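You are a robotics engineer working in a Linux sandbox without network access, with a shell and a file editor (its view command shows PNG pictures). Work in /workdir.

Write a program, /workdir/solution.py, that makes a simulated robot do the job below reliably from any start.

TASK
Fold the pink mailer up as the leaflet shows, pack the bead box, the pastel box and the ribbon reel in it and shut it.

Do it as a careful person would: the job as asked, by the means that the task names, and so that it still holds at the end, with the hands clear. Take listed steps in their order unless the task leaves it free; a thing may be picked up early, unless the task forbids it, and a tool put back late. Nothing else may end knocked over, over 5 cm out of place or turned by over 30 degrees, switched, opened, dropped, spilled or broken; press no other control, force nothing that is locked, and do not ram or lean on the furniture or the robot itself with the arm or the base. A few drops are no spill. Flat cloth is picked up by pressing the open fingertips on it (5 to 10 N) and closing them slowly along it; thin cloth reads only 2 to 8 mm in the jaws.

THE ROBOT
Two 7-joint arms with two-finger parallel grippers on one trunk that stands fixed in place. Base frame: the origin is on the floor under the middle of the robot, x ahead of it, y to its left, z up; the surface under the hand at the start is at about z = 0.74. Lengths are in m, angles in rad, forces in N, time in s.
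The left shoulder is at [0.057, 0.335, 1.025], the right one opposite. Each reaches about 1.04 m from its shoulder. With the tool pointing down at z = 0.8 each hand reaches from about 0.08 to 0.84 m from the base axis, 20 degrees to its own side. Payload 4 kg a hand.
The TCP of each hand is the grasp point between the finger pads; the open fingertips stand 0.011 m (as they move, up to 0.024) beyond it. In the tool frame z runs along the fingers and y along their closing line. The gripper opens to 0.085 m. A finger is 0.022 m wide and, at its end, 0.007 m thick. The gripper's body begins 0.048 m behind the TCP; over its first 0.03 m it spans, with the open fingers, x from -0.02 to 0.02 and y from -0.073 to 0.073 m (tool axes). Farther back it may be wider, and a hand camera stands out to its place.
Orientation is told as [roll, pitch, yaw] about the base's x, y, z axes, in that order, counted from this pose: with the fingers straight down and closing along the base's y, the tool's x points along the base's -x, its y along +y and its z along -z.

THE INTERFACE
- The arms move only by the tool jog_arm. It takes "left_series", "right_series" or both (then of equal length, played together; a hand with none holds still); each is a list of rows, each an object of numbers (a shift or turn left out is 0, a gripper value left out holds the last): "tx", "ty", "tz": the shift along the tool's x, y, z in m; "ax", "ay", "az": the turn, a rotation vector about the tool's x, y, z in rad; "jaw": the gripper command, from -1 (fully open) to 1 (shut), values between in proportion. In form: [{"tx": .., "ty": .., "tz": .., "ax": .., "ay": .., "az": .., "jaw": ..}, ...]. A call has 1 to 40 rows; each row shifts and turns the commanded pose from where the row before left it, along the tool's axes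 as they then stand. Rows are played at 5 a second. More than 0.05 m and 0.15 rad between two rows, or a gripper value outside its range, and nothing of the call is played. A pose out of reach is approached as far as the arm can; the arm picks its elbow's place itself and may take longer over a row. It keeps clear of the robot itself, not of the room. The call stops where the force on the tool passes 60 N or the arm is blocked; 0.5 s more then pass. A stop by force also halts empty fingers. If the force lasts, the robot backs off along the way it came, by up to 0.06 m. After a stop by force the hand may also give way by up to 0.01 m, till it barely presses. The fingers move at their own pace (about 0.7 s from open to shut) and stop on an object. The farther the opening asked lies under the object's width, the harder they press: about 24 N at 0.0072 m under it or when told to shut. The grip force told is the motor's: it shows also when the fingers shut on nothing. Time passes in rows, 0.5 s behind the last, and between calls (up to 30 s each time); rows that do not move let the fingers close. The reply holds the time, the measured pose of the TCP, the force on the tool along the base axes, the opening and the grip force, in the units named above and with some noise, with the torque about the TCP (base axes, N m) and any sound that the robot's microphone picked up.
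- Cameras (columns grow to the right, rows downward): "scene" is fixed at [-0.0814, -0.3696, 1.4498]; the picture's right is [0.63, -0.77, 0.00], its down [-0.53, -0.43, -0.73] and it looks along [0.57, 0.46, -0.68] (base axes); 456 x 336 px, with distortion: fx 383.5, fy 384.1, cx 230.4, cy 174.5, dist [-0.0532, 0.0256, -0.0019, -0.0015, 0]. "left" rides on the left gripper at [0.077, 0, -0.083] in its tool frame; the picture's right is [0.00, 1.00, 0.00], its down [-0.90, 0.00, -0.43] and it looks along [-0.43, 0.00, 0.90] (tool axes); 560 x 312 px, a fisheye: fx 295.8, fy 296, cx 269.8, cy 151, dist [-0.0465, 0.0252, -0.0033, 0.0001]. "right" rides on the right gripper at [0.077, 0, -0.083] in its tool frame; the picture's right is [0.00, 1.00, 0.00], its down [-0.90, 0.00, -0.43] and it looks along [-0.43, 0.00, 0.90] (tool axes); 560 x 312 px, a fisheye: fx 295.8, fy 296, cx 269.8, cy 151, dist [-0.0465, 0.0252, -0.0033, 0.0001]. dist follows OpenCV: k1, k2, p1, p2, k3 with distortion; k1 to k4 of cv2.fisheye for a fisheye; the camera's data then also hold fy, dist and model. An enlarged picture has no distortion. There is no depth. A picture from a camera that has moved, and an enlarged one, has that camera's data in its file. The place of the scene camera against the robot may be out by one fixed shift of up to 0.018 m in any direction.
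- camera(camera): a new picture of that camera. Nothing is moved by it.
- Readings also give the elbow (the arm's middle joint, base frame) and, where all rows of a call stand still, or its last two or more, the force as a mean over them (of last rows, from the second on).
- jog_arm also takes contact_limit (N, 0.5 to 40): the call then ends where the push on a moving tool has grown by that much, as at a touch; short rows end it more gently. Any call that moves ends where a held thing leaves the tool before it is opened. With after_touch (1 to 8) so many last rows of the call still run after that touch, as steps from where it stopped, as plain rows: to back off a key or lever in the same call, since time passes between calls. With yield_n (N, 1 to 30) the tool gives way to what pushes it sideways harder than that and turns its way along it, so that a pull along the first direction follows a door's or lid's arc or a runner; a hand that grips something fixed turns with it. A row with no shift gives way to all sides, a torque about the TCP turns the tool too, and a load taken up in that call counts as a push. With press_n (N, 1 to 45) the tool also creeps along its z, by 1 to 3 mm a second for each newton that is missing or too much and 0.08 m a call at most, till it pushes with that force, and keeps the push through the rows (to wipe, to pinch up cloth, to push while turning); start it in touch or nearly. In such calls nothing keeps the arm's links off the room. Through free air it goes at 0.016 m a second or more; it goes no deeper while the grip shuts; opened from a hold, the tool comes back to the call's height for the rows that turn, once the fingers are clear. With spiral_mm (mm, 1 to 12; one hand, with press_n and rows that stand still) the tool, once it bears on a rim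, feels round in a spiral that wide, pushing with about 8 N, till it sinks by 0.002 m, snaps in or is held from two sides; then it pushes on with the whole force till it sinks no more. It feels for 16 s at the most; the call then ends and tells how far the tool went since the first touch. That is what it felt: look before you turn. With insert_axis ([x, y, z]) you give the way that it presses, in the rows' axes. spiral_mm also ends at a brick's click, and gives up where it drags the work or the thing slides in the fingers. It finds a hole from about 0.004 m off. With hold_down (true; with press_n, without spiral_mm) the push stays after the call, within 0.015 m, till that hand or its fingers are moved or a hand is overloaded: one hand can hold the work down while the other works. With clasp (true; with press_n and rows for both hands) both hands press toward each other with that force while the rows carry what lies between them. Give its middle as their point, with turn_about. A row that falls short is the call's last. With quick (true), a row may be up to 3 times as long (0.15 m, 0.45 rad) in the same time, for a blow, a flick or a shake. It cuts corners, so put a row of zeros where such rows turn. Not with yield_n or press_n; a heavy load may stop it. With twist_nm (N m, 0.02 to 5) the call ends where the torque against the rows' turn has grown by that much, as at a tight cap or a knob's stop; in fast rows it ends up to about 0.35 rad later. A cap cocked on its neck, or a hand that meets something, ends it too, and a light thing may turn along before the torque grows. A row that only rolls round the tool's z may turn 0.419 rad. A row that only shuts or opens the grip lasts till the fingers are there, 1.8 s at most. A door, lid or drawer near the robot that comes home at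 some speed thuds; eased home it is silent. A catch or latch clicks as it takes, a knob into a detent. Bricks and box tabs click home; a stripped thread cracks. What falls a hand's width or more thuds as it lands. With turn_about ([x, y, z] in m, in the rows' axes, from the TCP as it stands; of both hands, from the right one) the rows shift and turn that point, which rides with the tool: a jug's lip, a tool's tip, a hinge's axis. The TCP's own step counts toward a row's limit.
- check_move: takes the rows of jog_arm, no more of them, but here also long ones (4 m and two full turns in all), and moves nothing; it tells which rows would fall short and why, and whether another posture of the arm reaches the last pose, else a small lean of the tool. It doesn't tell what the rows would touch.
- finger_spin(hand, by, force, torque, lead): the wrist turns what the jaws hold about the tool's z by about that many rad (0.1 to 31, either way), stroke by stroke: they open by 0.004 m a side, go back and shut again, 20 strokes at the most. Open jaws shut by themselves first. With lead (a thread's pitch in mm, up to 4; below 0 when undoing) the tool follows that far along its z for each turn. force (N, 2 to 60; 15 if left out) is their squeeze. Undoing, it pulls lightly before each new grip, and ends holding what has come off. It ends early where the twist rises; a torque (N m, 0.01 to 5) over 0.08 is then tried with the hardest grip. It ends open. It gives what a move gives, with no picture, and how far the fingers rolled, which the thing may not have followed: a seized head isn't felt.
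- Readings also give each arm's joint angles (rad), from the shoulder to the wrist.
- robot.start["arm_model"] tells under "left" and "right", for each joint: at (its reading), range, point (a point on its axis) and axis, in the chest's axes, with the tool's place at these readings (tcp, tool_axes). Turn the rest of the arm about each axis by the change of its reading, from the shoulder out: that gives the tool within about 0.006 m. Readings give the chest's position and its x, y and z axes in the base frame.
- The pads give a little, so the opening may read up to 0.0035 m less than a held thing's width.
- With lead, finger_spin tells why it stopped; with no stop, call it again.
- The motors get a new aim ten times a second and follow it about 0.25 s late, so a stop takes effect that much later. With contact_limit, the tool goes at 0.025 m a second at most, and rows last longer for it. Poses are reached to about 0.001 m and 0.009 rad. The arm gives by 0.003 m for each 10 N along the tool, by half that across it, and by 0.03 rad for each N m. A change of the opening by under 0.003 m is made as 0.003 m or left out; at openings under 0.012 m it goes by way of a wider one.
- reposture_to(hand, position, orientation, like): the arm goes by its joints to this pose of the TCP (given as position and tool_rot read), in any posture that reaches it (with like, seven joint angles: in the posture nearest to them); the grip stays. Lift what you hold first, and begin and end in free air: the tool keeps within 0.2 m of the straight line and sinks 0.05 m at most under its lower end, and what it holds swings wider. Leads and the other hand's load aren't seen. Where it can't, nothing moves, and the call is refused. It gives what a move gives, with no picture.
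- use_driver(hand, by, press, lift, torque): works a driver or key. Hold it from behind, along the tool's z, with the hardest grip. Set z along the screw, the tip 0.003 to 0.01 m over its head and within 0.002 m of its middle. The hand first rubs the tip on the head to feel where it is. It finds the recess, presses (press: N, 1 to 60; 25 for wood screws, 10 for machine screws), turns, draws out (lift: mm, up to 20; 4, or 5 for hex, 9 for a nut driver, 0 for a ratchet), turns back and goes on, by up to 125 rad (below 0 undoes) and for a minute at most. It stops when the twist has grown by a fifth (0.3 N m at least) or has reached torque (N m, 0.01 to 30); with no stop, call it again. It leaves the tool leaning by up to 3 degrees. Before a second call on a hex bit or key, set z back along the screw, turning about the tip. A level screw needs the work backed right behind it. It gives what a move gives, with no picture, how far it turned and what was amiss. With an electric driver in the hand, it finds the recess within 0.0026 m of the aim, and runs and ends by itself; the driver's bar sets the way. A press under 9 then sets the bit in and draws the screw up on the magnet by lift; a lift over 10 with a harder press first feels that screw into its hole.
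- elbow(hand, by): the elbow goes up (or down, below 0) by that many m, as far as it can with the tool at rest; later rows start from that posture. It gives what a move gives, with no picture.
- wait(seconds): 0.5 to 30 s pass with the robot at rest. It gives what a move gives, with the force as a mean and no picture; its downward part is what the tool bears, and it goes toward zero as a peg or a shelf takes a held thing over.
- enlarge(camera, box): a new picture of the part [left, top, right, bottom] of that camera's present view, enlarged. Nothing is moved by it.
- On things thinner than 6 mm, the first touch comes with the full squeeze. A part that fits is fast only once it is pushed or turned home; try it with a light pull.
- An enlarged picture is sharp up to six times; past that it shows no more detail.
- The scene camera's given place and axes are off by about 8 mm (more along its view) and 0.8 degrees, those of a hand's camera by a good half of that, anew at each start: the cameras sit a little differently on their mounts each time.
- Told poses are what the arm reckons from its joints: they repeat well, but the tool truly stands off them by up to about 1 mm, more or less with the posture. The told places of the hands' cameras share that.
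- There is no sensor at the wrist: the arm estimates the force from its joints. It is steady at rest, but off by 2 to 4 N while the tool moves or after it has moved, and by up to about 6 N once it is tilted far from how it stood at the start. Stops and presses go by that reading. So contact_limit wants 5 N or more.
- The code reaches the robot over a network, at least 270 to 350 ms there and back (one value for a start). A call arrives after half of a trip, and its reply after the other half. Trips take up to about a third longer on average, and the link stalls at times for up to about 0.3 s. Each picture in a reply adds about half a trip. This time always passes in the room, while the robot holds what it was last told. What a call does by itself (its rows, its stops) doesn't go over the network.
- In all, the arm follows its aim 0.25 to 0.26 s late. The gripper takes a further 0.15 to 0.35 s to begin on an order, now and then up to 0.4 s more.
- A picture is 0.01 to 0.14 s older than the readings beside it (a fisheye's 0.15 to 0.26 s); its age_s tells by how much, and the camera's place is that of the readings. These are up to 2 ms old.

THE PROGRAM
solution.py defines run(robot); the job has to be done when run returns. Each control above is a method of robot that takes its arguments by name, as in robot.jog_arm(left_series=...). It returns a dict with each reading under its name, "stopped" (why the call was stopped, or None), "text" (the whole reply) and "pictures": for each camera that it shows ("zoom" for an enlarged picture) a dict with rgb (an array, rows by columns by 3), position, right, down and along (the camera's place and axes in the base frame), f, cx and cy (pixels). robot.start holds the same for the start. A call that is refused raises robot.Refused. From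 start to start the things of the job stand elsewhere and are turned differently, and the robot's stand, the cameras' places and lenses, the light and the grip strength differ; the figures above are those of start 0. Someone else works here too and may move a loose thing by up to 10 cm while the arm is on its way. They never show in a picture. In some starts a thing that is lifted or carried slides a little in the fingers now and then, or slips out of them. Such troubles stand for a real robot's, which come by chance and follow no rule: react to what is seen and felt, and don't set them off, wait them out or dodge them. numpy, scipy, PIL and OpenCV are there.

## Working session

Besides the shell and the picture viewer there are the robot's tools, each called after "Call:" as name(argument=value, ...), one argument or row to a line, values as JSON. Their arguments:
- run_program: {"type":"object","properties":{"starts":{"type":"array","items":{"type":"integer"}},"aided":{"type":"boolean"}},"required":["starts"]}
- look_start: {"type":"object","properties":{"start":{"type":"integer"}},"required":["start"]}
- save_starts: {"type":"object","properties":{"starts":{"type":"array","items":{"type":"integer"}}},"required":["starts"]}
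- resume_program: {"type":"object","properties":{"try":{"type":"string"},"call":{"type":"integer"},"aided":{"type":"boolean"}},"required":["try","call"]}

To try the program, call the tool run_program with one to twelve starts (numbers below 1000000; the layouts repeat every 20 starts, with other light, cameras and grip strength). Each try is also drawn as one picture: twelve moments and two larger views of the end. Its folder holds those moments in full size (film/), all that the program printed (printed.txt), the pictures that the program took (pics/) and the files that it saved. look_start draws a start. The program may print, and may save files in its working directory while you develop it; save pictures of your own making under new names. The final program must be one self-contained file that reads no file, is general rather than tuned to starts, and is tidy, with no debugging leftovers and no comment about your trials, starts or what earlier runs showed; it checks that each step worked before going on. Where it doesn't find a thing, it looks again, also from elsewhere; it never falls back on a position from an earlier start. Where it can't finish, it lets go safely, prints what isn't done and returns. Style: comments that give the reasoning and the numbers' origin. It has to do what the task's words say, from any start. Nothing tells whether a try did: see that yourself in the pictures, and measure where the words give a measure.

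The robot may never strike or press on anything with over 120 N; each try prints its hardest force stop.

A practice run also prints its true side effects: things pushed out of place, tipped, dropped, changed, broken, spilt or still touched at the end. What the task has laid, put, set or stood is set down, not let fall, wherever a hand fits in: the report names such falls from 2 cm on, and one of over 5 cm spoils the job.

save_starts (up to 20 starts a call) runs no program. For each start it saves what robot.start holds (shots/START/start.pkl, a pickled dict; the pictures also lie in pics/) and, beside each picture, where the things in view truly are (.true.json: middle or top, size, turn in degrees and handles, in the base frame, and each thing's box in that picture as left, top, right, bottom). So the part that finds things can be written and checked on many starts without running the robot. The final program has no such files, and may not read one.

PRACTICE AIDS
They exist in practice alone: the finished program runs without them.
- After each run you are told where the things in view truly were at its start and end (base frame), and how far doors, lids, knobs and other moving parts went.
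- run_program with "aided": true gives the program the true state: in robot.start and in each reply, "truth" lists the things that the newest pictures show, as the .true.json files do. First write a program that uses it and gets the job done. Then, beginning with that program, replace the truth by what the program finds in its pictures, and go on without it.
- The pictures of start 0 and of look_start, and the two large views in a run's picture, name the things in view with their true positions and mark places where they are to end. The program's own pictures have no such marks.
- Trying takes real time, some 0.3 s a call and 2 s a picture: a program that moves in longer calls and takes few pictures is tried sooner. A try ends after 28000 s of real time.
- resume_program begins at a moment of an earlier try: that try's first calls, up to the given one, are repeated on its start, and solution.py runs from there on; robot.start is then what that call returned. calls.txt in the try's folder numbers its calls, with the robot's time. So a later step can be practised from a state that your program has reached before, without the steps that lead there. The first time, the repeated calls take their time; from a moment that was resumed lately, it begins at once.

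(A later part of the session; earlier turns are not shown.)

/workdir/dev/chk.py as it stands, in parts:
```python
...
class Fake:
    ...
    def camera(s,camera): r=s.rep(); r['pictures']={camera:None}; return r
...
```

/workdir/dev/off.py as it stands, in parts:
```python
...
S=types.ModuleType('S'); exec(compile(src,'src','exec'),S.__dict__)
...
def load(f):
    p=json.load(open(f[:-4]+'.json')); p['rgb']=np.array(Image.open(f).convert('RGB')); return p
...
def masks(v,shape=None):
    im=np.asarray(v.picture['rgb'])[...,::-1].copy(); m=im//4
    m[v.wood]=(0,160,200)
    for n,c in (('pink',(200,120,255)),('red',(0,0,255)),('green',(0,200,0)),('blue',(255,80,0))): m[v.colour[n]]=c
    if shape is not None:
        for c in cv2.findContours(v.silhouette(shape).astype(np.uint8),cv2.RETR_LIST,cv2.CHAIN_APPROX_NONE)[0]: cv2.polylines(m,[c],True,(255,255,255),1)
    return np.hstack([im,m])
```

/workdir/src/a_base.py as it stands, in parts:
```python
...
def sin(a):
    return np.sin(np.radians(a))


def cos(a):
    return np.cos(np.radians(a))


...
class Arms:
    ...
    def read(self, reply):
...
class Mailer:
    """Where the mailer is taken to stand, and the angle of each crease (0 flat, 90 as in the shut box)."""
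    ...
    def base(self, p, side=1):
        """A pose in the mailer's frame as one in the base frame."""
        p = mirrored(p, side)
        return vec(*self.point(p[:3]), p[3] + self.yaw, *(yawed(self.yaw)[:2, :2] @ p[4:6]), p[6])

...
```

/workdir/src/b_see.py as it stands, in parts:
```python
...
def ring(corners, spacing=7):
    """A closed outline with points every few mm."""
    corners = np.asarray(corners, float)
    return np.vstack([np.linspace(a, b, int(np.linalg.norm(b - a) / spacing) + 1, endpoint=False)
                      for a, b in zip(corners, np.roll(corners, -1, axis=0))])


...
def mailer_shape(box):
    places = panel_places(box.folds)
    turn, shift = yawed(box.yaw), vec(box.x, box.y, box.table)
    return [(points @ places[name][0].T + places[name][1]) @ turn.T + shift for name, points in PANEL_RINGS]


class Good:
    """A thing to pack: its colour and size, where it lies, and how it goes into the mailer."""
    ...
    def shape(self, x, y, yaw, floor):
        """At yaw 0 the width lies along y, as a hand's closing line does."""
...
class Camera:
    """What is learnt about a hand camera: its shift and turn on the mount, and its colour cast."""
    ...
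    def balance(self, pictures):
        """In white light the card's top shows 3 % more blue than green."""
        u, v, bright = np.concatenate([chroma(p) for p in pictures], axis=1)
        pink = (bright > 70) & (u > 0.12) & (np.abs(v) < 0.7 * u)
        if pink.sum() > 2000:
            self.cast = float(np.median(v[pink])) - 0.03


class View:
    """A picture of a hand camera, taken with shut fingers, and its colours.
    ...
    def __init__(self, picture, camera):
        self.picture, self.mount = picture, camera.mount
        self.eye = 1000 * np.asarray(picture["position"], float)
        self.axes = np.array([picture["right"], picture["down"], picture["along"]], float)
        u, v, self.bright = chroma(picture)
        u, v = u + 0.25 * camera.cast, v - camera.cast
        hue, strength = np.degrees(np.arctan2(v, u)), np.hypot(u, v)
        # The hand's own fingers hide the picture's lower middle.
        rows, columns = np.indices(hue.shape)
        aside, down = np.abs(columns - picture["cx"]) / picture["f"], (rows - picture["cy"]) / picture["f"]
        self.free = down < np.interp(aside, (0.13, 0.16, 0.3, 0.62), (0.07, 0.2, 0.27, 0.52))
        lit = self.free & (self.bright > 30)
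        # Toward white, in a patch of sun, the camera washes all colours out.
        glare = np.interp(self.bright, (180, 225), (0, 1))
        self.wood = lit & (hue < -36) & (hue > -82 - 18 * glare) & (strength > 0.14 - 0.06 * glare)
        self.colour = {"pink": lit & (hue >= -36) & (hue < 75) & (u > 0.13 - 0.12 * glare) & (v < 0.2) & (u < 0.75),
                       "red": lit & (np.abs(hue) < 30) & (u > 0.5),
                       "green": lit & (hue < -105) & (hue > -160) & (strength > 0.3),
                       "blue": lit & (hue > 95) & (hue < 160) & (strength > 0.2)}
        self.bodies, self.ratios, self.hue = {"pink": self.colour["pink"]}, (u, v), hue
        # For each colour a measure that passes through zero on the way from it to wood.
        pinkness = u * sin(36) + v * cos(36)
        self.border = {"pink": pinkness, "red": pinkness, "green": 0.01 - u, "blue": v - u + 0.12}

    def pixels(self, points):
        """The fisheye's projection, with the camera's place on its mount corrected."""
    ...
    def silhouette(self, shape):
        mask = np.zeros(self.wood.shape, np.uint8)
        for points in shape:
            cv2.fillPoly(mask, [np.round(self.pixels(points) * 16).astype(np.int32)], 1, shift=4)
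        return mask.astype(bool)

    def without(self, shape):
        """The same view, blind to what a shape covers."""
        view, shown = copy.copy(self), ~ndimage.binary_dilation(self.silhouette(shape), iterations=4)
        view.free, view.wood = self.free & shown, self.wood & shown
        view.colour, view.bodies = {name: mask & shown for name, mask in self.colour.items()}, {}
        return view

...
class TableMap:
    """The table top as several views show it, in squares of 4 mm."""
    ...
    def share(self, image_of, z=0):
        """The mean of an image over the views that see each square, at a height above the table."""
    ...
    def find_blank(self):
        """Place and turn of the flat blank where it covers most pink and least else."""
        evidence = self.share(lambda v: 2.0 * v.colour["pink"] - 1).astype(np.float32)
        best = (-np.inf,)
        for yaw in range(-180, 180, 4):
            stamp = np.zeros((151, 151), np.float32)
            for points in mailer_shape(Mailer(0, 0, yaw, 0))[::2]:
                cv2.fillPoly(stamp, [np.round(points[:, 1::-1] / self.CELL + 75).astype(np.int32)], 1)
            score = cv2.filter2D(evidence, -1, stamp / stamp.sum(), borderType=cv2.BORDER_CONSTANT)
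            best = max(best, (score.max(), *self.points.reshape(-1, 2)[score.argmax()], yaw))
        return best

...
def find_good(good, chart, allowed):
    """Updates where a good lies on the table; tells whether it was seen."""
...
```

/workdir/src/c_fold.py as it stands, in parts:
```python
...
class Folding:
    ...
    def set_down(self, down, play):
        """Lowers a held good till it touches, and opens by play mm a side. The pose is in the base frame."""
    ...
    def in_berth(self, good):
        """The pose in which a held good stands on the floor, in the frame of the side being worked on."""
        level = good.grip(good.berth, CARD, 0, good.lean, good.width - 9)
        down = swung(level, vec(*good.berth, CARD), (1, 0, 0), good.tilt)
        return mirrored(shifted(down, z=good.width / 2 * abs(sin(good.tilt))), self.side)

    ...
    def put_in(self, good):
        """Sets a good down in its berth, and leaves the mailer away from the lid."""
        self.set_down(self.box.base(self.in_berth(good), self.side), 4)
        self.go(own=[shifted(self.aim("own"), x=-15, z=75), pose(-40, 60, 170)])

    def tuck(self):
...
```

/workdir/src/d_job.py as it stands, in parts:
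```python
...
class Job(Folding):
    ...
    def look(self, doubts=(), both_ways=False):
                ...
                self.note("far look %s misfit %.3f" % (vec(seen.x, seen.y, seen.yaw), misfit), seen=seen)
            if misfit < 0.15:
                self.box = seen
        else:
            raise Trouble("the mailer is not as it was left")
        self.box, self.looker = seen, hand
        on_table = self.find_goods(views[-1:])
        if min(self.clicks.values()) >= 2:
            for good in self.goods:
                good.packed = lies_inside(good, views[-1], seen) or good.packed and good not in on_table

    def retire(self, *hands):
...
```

View /workdir/dev/a.png

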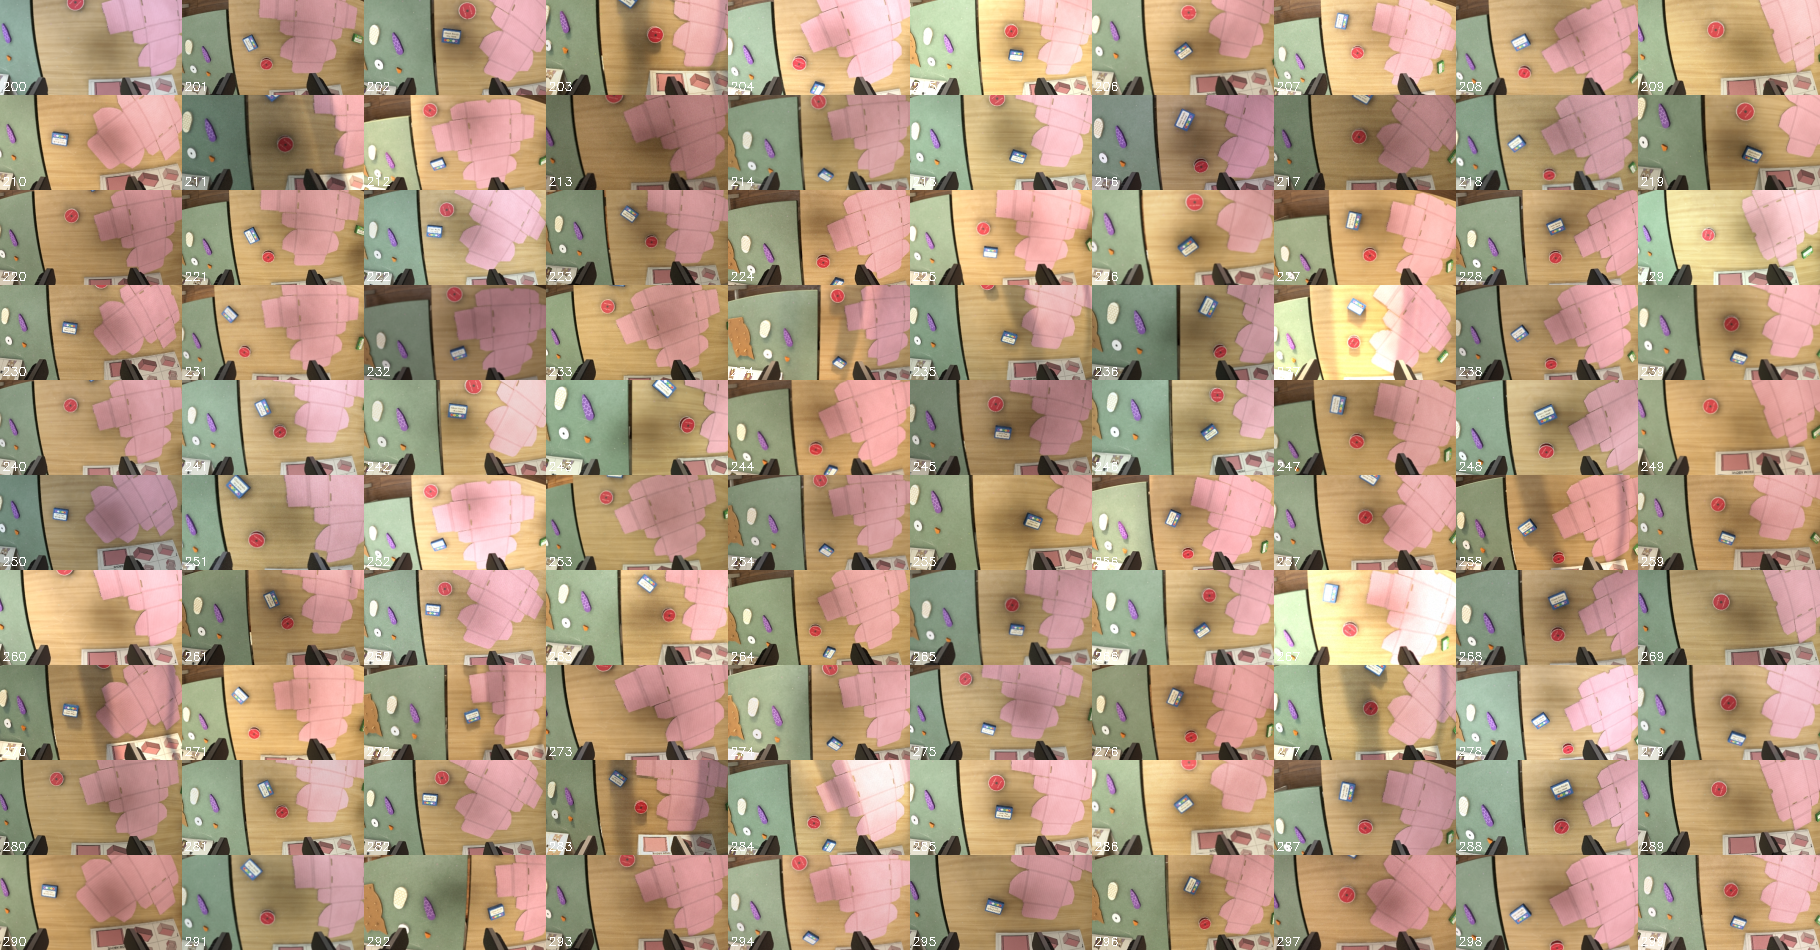

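```bash
cd /workdir/dev && cat > t20.py <<'E'
from off import *
from scipy import ndimage
import pickle
def data(s):
    T={}
    for f in glob.glob(f'/workdir/shots/{s}/pics/*.true.json'):
        for t in json.load(open(f))['things']: T[t['name']]=t
    m=T['pink mailer']; box=S.Mailer(m['centre'][0]*1e3,m['centre'][1]*1e3,m['yaw']+90,740)
    P={h:load(f'/workdir/shots/{s}/pics/000_{h}.png') for h in S.HANDS}
    return T,box,P
def regions(v,box,T):
    ok=v.free&(np.indices(v.free.shape)[0]<200)
    sil=v.silhouette(S.mailer_shape(box)); d=ndimage.distance_transform_edt(sil)-ndimage.distance_transform_edt(~sil)
    tab=v.silhouette([S.ring([(350,-320,740),(660,-320,740),(660,450,740),(350,450,740)])])
    for n in ('bead box','ribbon reel','pastel box'):
        c=np.array(T[n]['centre'])*1e3; tab&=~v.silhouette([S.ring([c+(55*S.cos(a),55*S.sin(a),0) for a in range(0,360,30)])])
    return ok&(d>8),ok&(d<-8)&(d>-60)&tab
if __name__=='__main__':
    rows=[]; ims=[]
    for s in [int(a) for a in sys.argv[1:]] or list(range(20))+list(range(200,300)):
        T,box,P=data(s)
        for h in S.HANDS:
            c=S.Camera(); c.balance([P[h]]); v=S.View(P[h],c); I,O=regions(v,box,T)
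            if I.sum()<2000: continue
            r=[v.colour['pink'][I].mean(),v.wood[I].mean(),v.wood[O].mean(),v.colour['pink'][O].mean()]
            G=''
            for g in (S.Good("bead box","blue",56,42,(0,0)),S.Good("ribbon reel","red",50,50,(0,0),round_=True),S.Good("pastel box","green",40,70,(0,0))):
                t=np.array(T[g.name]['centre'])*1e3; px=v.pixels(t)
                if not(50<px[0]<510 and 35<px[1]<175): continue
                ch=S.TableMap([v.without(S.mailer_shape(box))],740); f=S.find_good(g,ch,np.linalg.norm(ch.points-t[:2],axis=-1)<120)
                if not f or np.linalg.norm(g.place-t[:2])>14: G+=' '+g.colour+('?' if f else '!')
            if min(r[0],r[2])<.95 or max(r[1],r[3])>.01 or G or len(sys.argv)>1:
                print(s,h,'cast %.2f'%c.cast,'card pink %.2f wood %.2f | table wood %.2f pink %.2f'%tuple(r),'bright',np.percentile(v.bright[I],(10,90)).round(),G,flush=True)
                ims.append(cv2.resize(masks(v,S.mailer_shape(box))[:230],None,fx=.8,fy=.8))
    if len(sys.argv)>1:
        ims+=[ims[0]*0]*(len(ims)%2); cv2.imwrite('/workdir/dev/a.png',np.vstack([np.hstack(ims[i:i+2]) for i in range(0,len(ims),2)]))
E
time python3 t20.py
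```

```text
8 left cast -0.08 card pink 0.79 wood 0.00 | table wood 1.00 pink 0.00 bright [229. 254.] 
17 left cast -0.06 card pink 1.00 wood 0.00 | table wood 1.00 pink 0.00 bright [156. 206.]  green!
221 right cast -0.05 card pink 1.00 wood 0.00 | table wood 1.00 pink 0.00 bright [160. 190.]  red!
226 right cast -0.05 card pink 0.99 wood 0.01 | table wood 0.98 pink 0.01 bright [172. 192.] 
232 right cast 0.01 card pink 1.00 wood 0.00 | table wood 1.00 pink 0.00 bright [124. 149.]  blue!
234 left cast 0.02 card pink 0.99 wood 0.01 | table wood 0.99 pink 0.01 bright [175. 195.]  green?
237 right cast -0.02 card pink 0.82 wood 0.01 | table wood 1.00 pink 0.00 bright [206. 251.] 
242 left cast -0.05 card pink 0.44 wood 0.00 | table wood 1.00 pink 0.00 bright [246. 261.] 
267 left cast -0.04 card pink 0.94 wood 0.00 | table wood 1.00 pink 0.00 bright [218. 256.] 
267 right cast -0.06 card pink 0.60 wood 0.00 | table wood 1.00 pink 0.00 bright [220. 260.] 
284 left cast -0.04 card pink 0.95 wood 0.00 | table wood 1.00 pink 0.00 bright [212. 255.] 
287 right cast 0.01 card pink 1.00 wood 0.00 | table wood 1.00 pink 0.00 bright [157. 179.]  red!
299 right cast -0.01 card pink 1.00 wood 0.00 | table wood 1.00 pink 0.00 bright [207. 224.]  blue!
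real	0m29.493s
user	0m29.389s
sys	0m0.235s
```

```bash
cd /workdir/dev && python3 t20.py 242 267 237 8 | cut -c1-100
```

```text
242 left cast -0.05 card pink 0.44 wood 0.00 | table wood 1.00 pink 0.00 bright [246. 261.] 
242 right cast -0.04 card pink 0.99 wood 0.01 | table wood 1.00 pink 0.00 bright [210. 225.] 
267 left cast -0.04 card pink 0.94 wood 0.00 | table wood 1.00 pink 0.00 bright [218. 256.] 
267 right cast -0.06 card pink 0.60 wood 0.00 | table wood 1.00 pink 0.00 bright [220. 260.] 
237 left cast -0.04 card pink 1.00 wood 0.00 | table wood 1.00 pink 0.00 bright [129. 175.] 
237 right cast -0.02 card pink 0.82 wood 0.01 | table wood 1.00 pink 0.00 bright [206. 251.] 
8 left cast -0.08 card pink 0.79 wood 0.00 | table wood 1.00 pink 0.00 bright [229. 254.] 
8 right cast -0.13 card pink 1.00 wood 0.00 | table wood 1.00 pink 0.00 bright [134. 181.] 
```

View /workdir/dev/a.png

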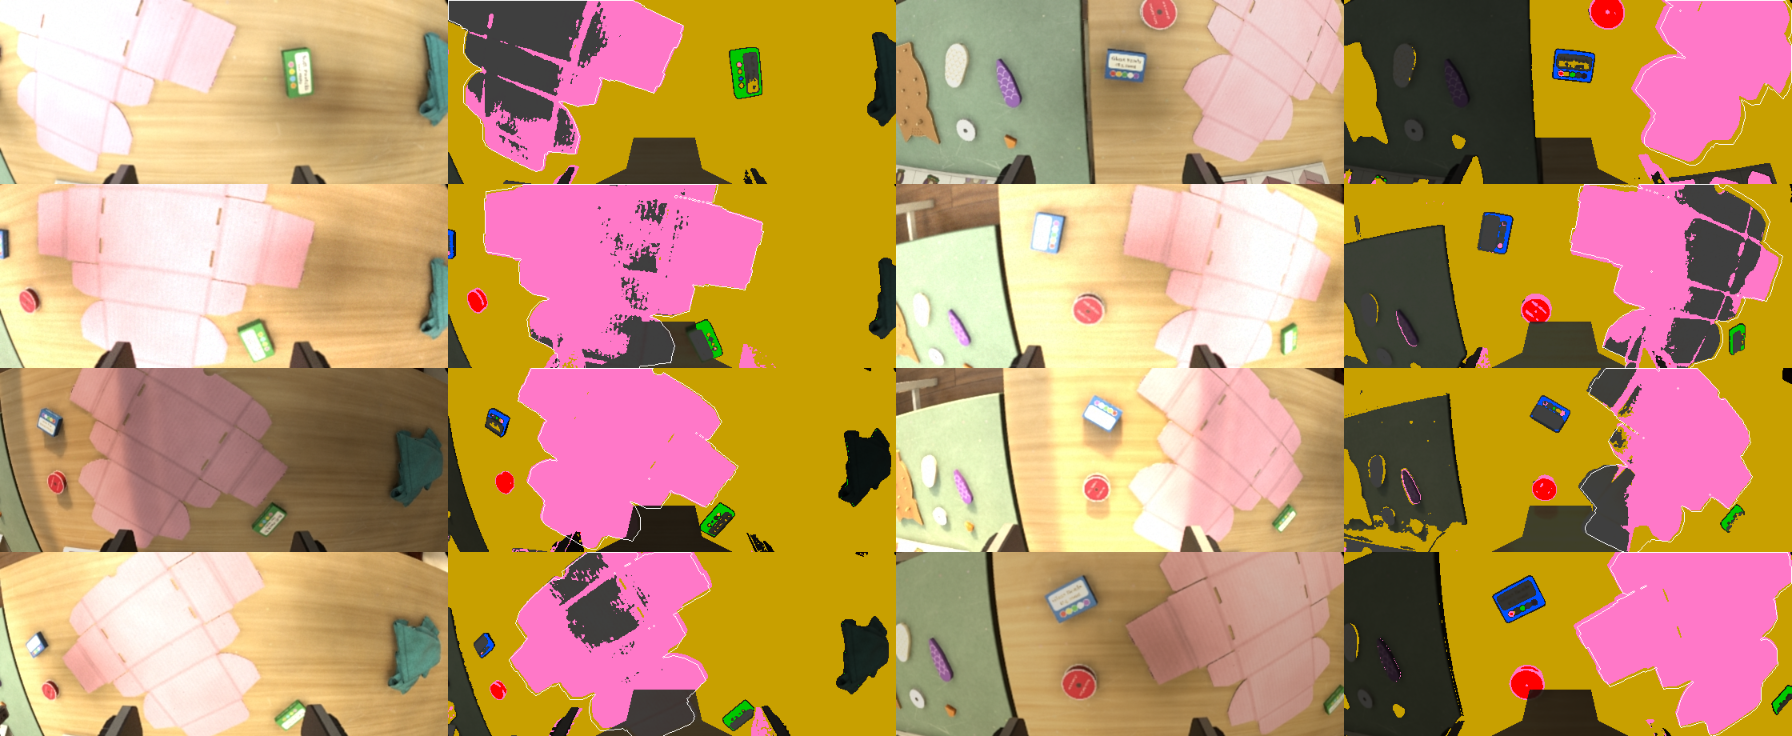

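```bash
cd /workdir && python3 - <<'E'
def rep(a,b,n=1):
    global s
    assert s.count(a)==n,(a,s.count(a)); s=s.replace(a,b)
p='src/b_see.py'; s=open(p).read()
rep('''        # Toward white, in a patch of sun, the camera washes all colours out.
        glare = np.interp(self.bright, (180, 225), (0, 1))
        self.wood = lit & (hue < -36) & (hue > -82 - 18 * glare) & (strength > 0.14 - 0.06 * glare)
        self.colour = {"pink": lit & (hue >= -36) & (hue < 75) & (u > 0.13 - 0.12 * glare) & (v < 0.2) & (u < 0.75),
''','''        # In strong light the camera washes all colours out. The card, being paler, turns white first.
        glare = np.interp(self.bright, (180, 225), (0, 1))
        white = lit & (self.bright > 240) & (strength < 0.1)
        self.wood = lit & ~white & (hue < -36) & (hue > -82 - 18 * glare) & (strength > 0.14 - 0.06 * glare)
        self.colour = {"pink": white | lit & (hue >= -36) & (hue < 75) & (u > 0.13 - 0.12 * glare) & (v < 0.2) & (u < 0.75),
''')
rep('''        u, v = u + 0.25 * camera.cast, v - camera.cast
''','''        cast = camera.cast * np.interp(self.bright, (235, 255), (1, 0))
        u, v = u + 0.25 * cast, v - cast
''')
rep('''        pinkness = u * sin(36) + v * cos(36)
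''','''        pinkness = u * sin(36) + v * cos(36) + 0.1 * white
''')
rep('''        """Place and turn of the flat blank where it covers most pink and least else."""
        evidence = self.share(lambda v: 2.0 * v.colour["pink"] - 1).astype(np.float32)
''','''        """The flat blank's best score, and the place and turn at which it covers most pink and least else."""
        evidence = self.share(lambda v: 2.0 * v.colour["pink"] - 1).astype(np.float32)
        # Farther out than a hand reaches stands the leaflet, which is white and pink.
        in_reach = self.points[..., 0] < 700
''')
rep('''borderType=cv2.BORDER_CONSTANT)
''','''borderType=cv2.BORDER_CONSTANT) * in_reach
''')
rep('''        pink = (bright > 70) & (u > 0.12)''','''        pink = (bright > 70) & (bright < 235) & (u > 0.12)''')
open(p,'w').write(s)
p='src/c_fold.py'; s=open(p).read()
rep('''        self.set_down(self.box.base(self.in_berth(good), self.side), 4)
''','''        self.set_down(self.box.base(self.in_berth(good), self.side), 4)
        good.packed = True
''')
open(p,'w').write(s)
p='src/d_job.py'; s=open(p).read()
rep('''            for good in self.goods:
                good.packed = lies''','''            for good in self.goods:
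                # One that was felt to stand in there may be hidden by another, but must not show outside.
                good.packed = lies''')
open(p,'w').write(s)
E
cd dev; python3 t20.py; cat > t21.py <<'E'
from t20 import *
ims=[]
for s,h,k in ((17,'left',2),(221,'right',1),(232,'right',0),(234,'left',2),(287,'right',1),(299,'right',0)):
    T,box,P=data(s); c=S.Camera(); c.balance([P[h]]); v=S.View(P[h],c)
    g=(S.Good("bead box","blue",56,42,(0,0)),S.Good("ribbon reel","red",50,50,(0,0),round_=True),S.Good("pastel box","green",40,70,(0,0)))[k]
    t=np.array(T[g.name]['centre'])*1e3; ch=S.TableMap([v.without(S.mailer_shape(box))],740); f=S.find_good(g,ch,np.linalg.norm(ch.points-t[:2],axis=-1)<120)
    print(s,f,g.place,t,v.pixels(t)); m=masks(v,g.shape(*g.place,g.yaw,740) if f else None); x,y=v.pixels(t).astype(int); y0=max(y-40,0)
    ims.append(cv2.resize(np.vstack([m[y0:y0+80,x-40:x+40],m[y0:y0+80,x+520:x+600]]),None,fx=3,fy=3))
cv2.imwrite('a.png',np.hstack(ims))
E
python3 t21.py
```

```text
17 left cast -0.06 card pink 1.00 wood 0.00 | table wood 1.00 pink 0.00 bright [156. 206.]  green!
221 right cast -0.05 card pink 1.00 wood 0.00 | table wood 1.00 pink 0.00 bright [160. 190.]  red!
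226 right cast -0.05 card pink 0.99 wood 0.01 | table wood 0.98 pink 0.01 bright [172. 192.] 
232 right cast 0.01 card pink 1.00 wood 0.00 | table wood 1.00 pink 0.00 bright [124. 149.]  blue!
234 left cast 0.02 card pink 0.99 wood 0.01 | table wood 0.99 pink 0.01 bright [175. 195.]  green?
287 right cast 0.01 card pink 1.00 wood 0.00 | table wood 1.00 pink 0.00 bright [157. 179.]  red!
299 right cast -0.01 card pink 1.00 wood 0.00 | table wood 1.00 pink 0.00 bright [207. 224.]  blue!
17 False None [624. 271. 748.] [280.44 173.46]
221 False None [ 580. -181.  749.] [265.55 172.14]
232 False None [ 599. -382.  749.] [291.01 173.31]
234 True [509.13 216.29] [498. 227. 748.] [415.29 128.13]
287 False None [ 592. -240.  749.] [284.55 173.71]
299 False None [ 622. -233.  749.] [301.9  174.99]
```

View /workdir/dev/a.png

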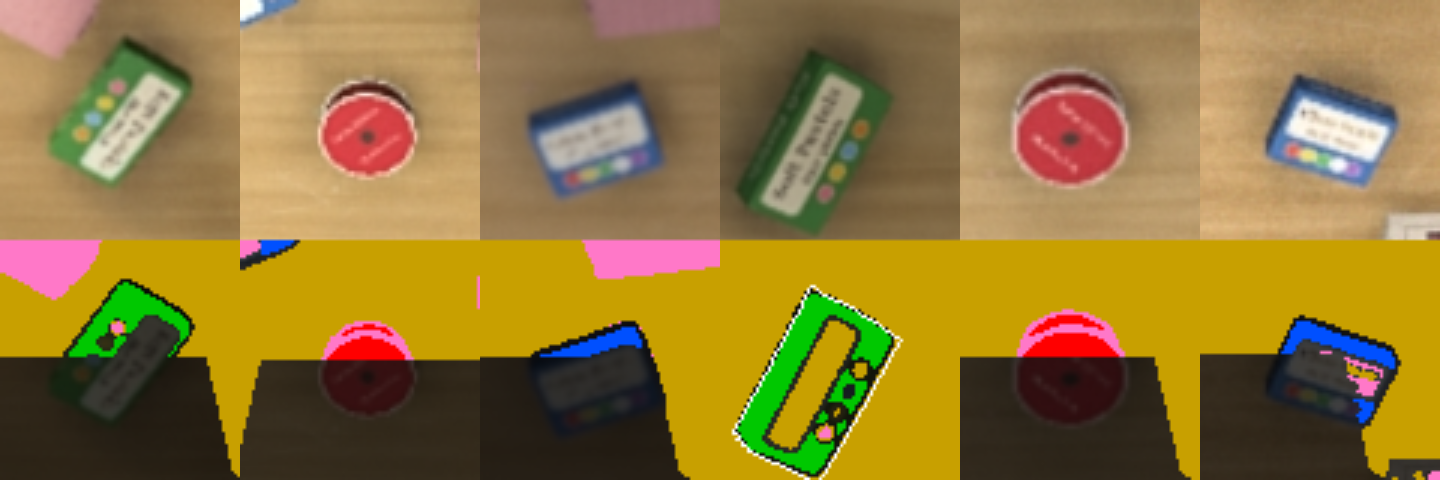

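```bash
cd /workdir; ls; wc -l src/*; ls runs | tail -20
```

```text
__pycache__
dev
log.txt
pics
runs
shots
solution.py
src
start0
  381 src/a_base.py
  414 src/b_see.py
  525 src/c_fold.py
  425 src/d_job.py
    4 src/z_run.py
 1749 total
037_start109
037_start111
037_start113
037_start115
037_start116
037_start117
037_start119
038_start111
039_start120
039_start121
039_start123
039_start124
039_start126
039_start127
039_start129
039_start130
039_start131
039_start132
039_start134
039_start138
```

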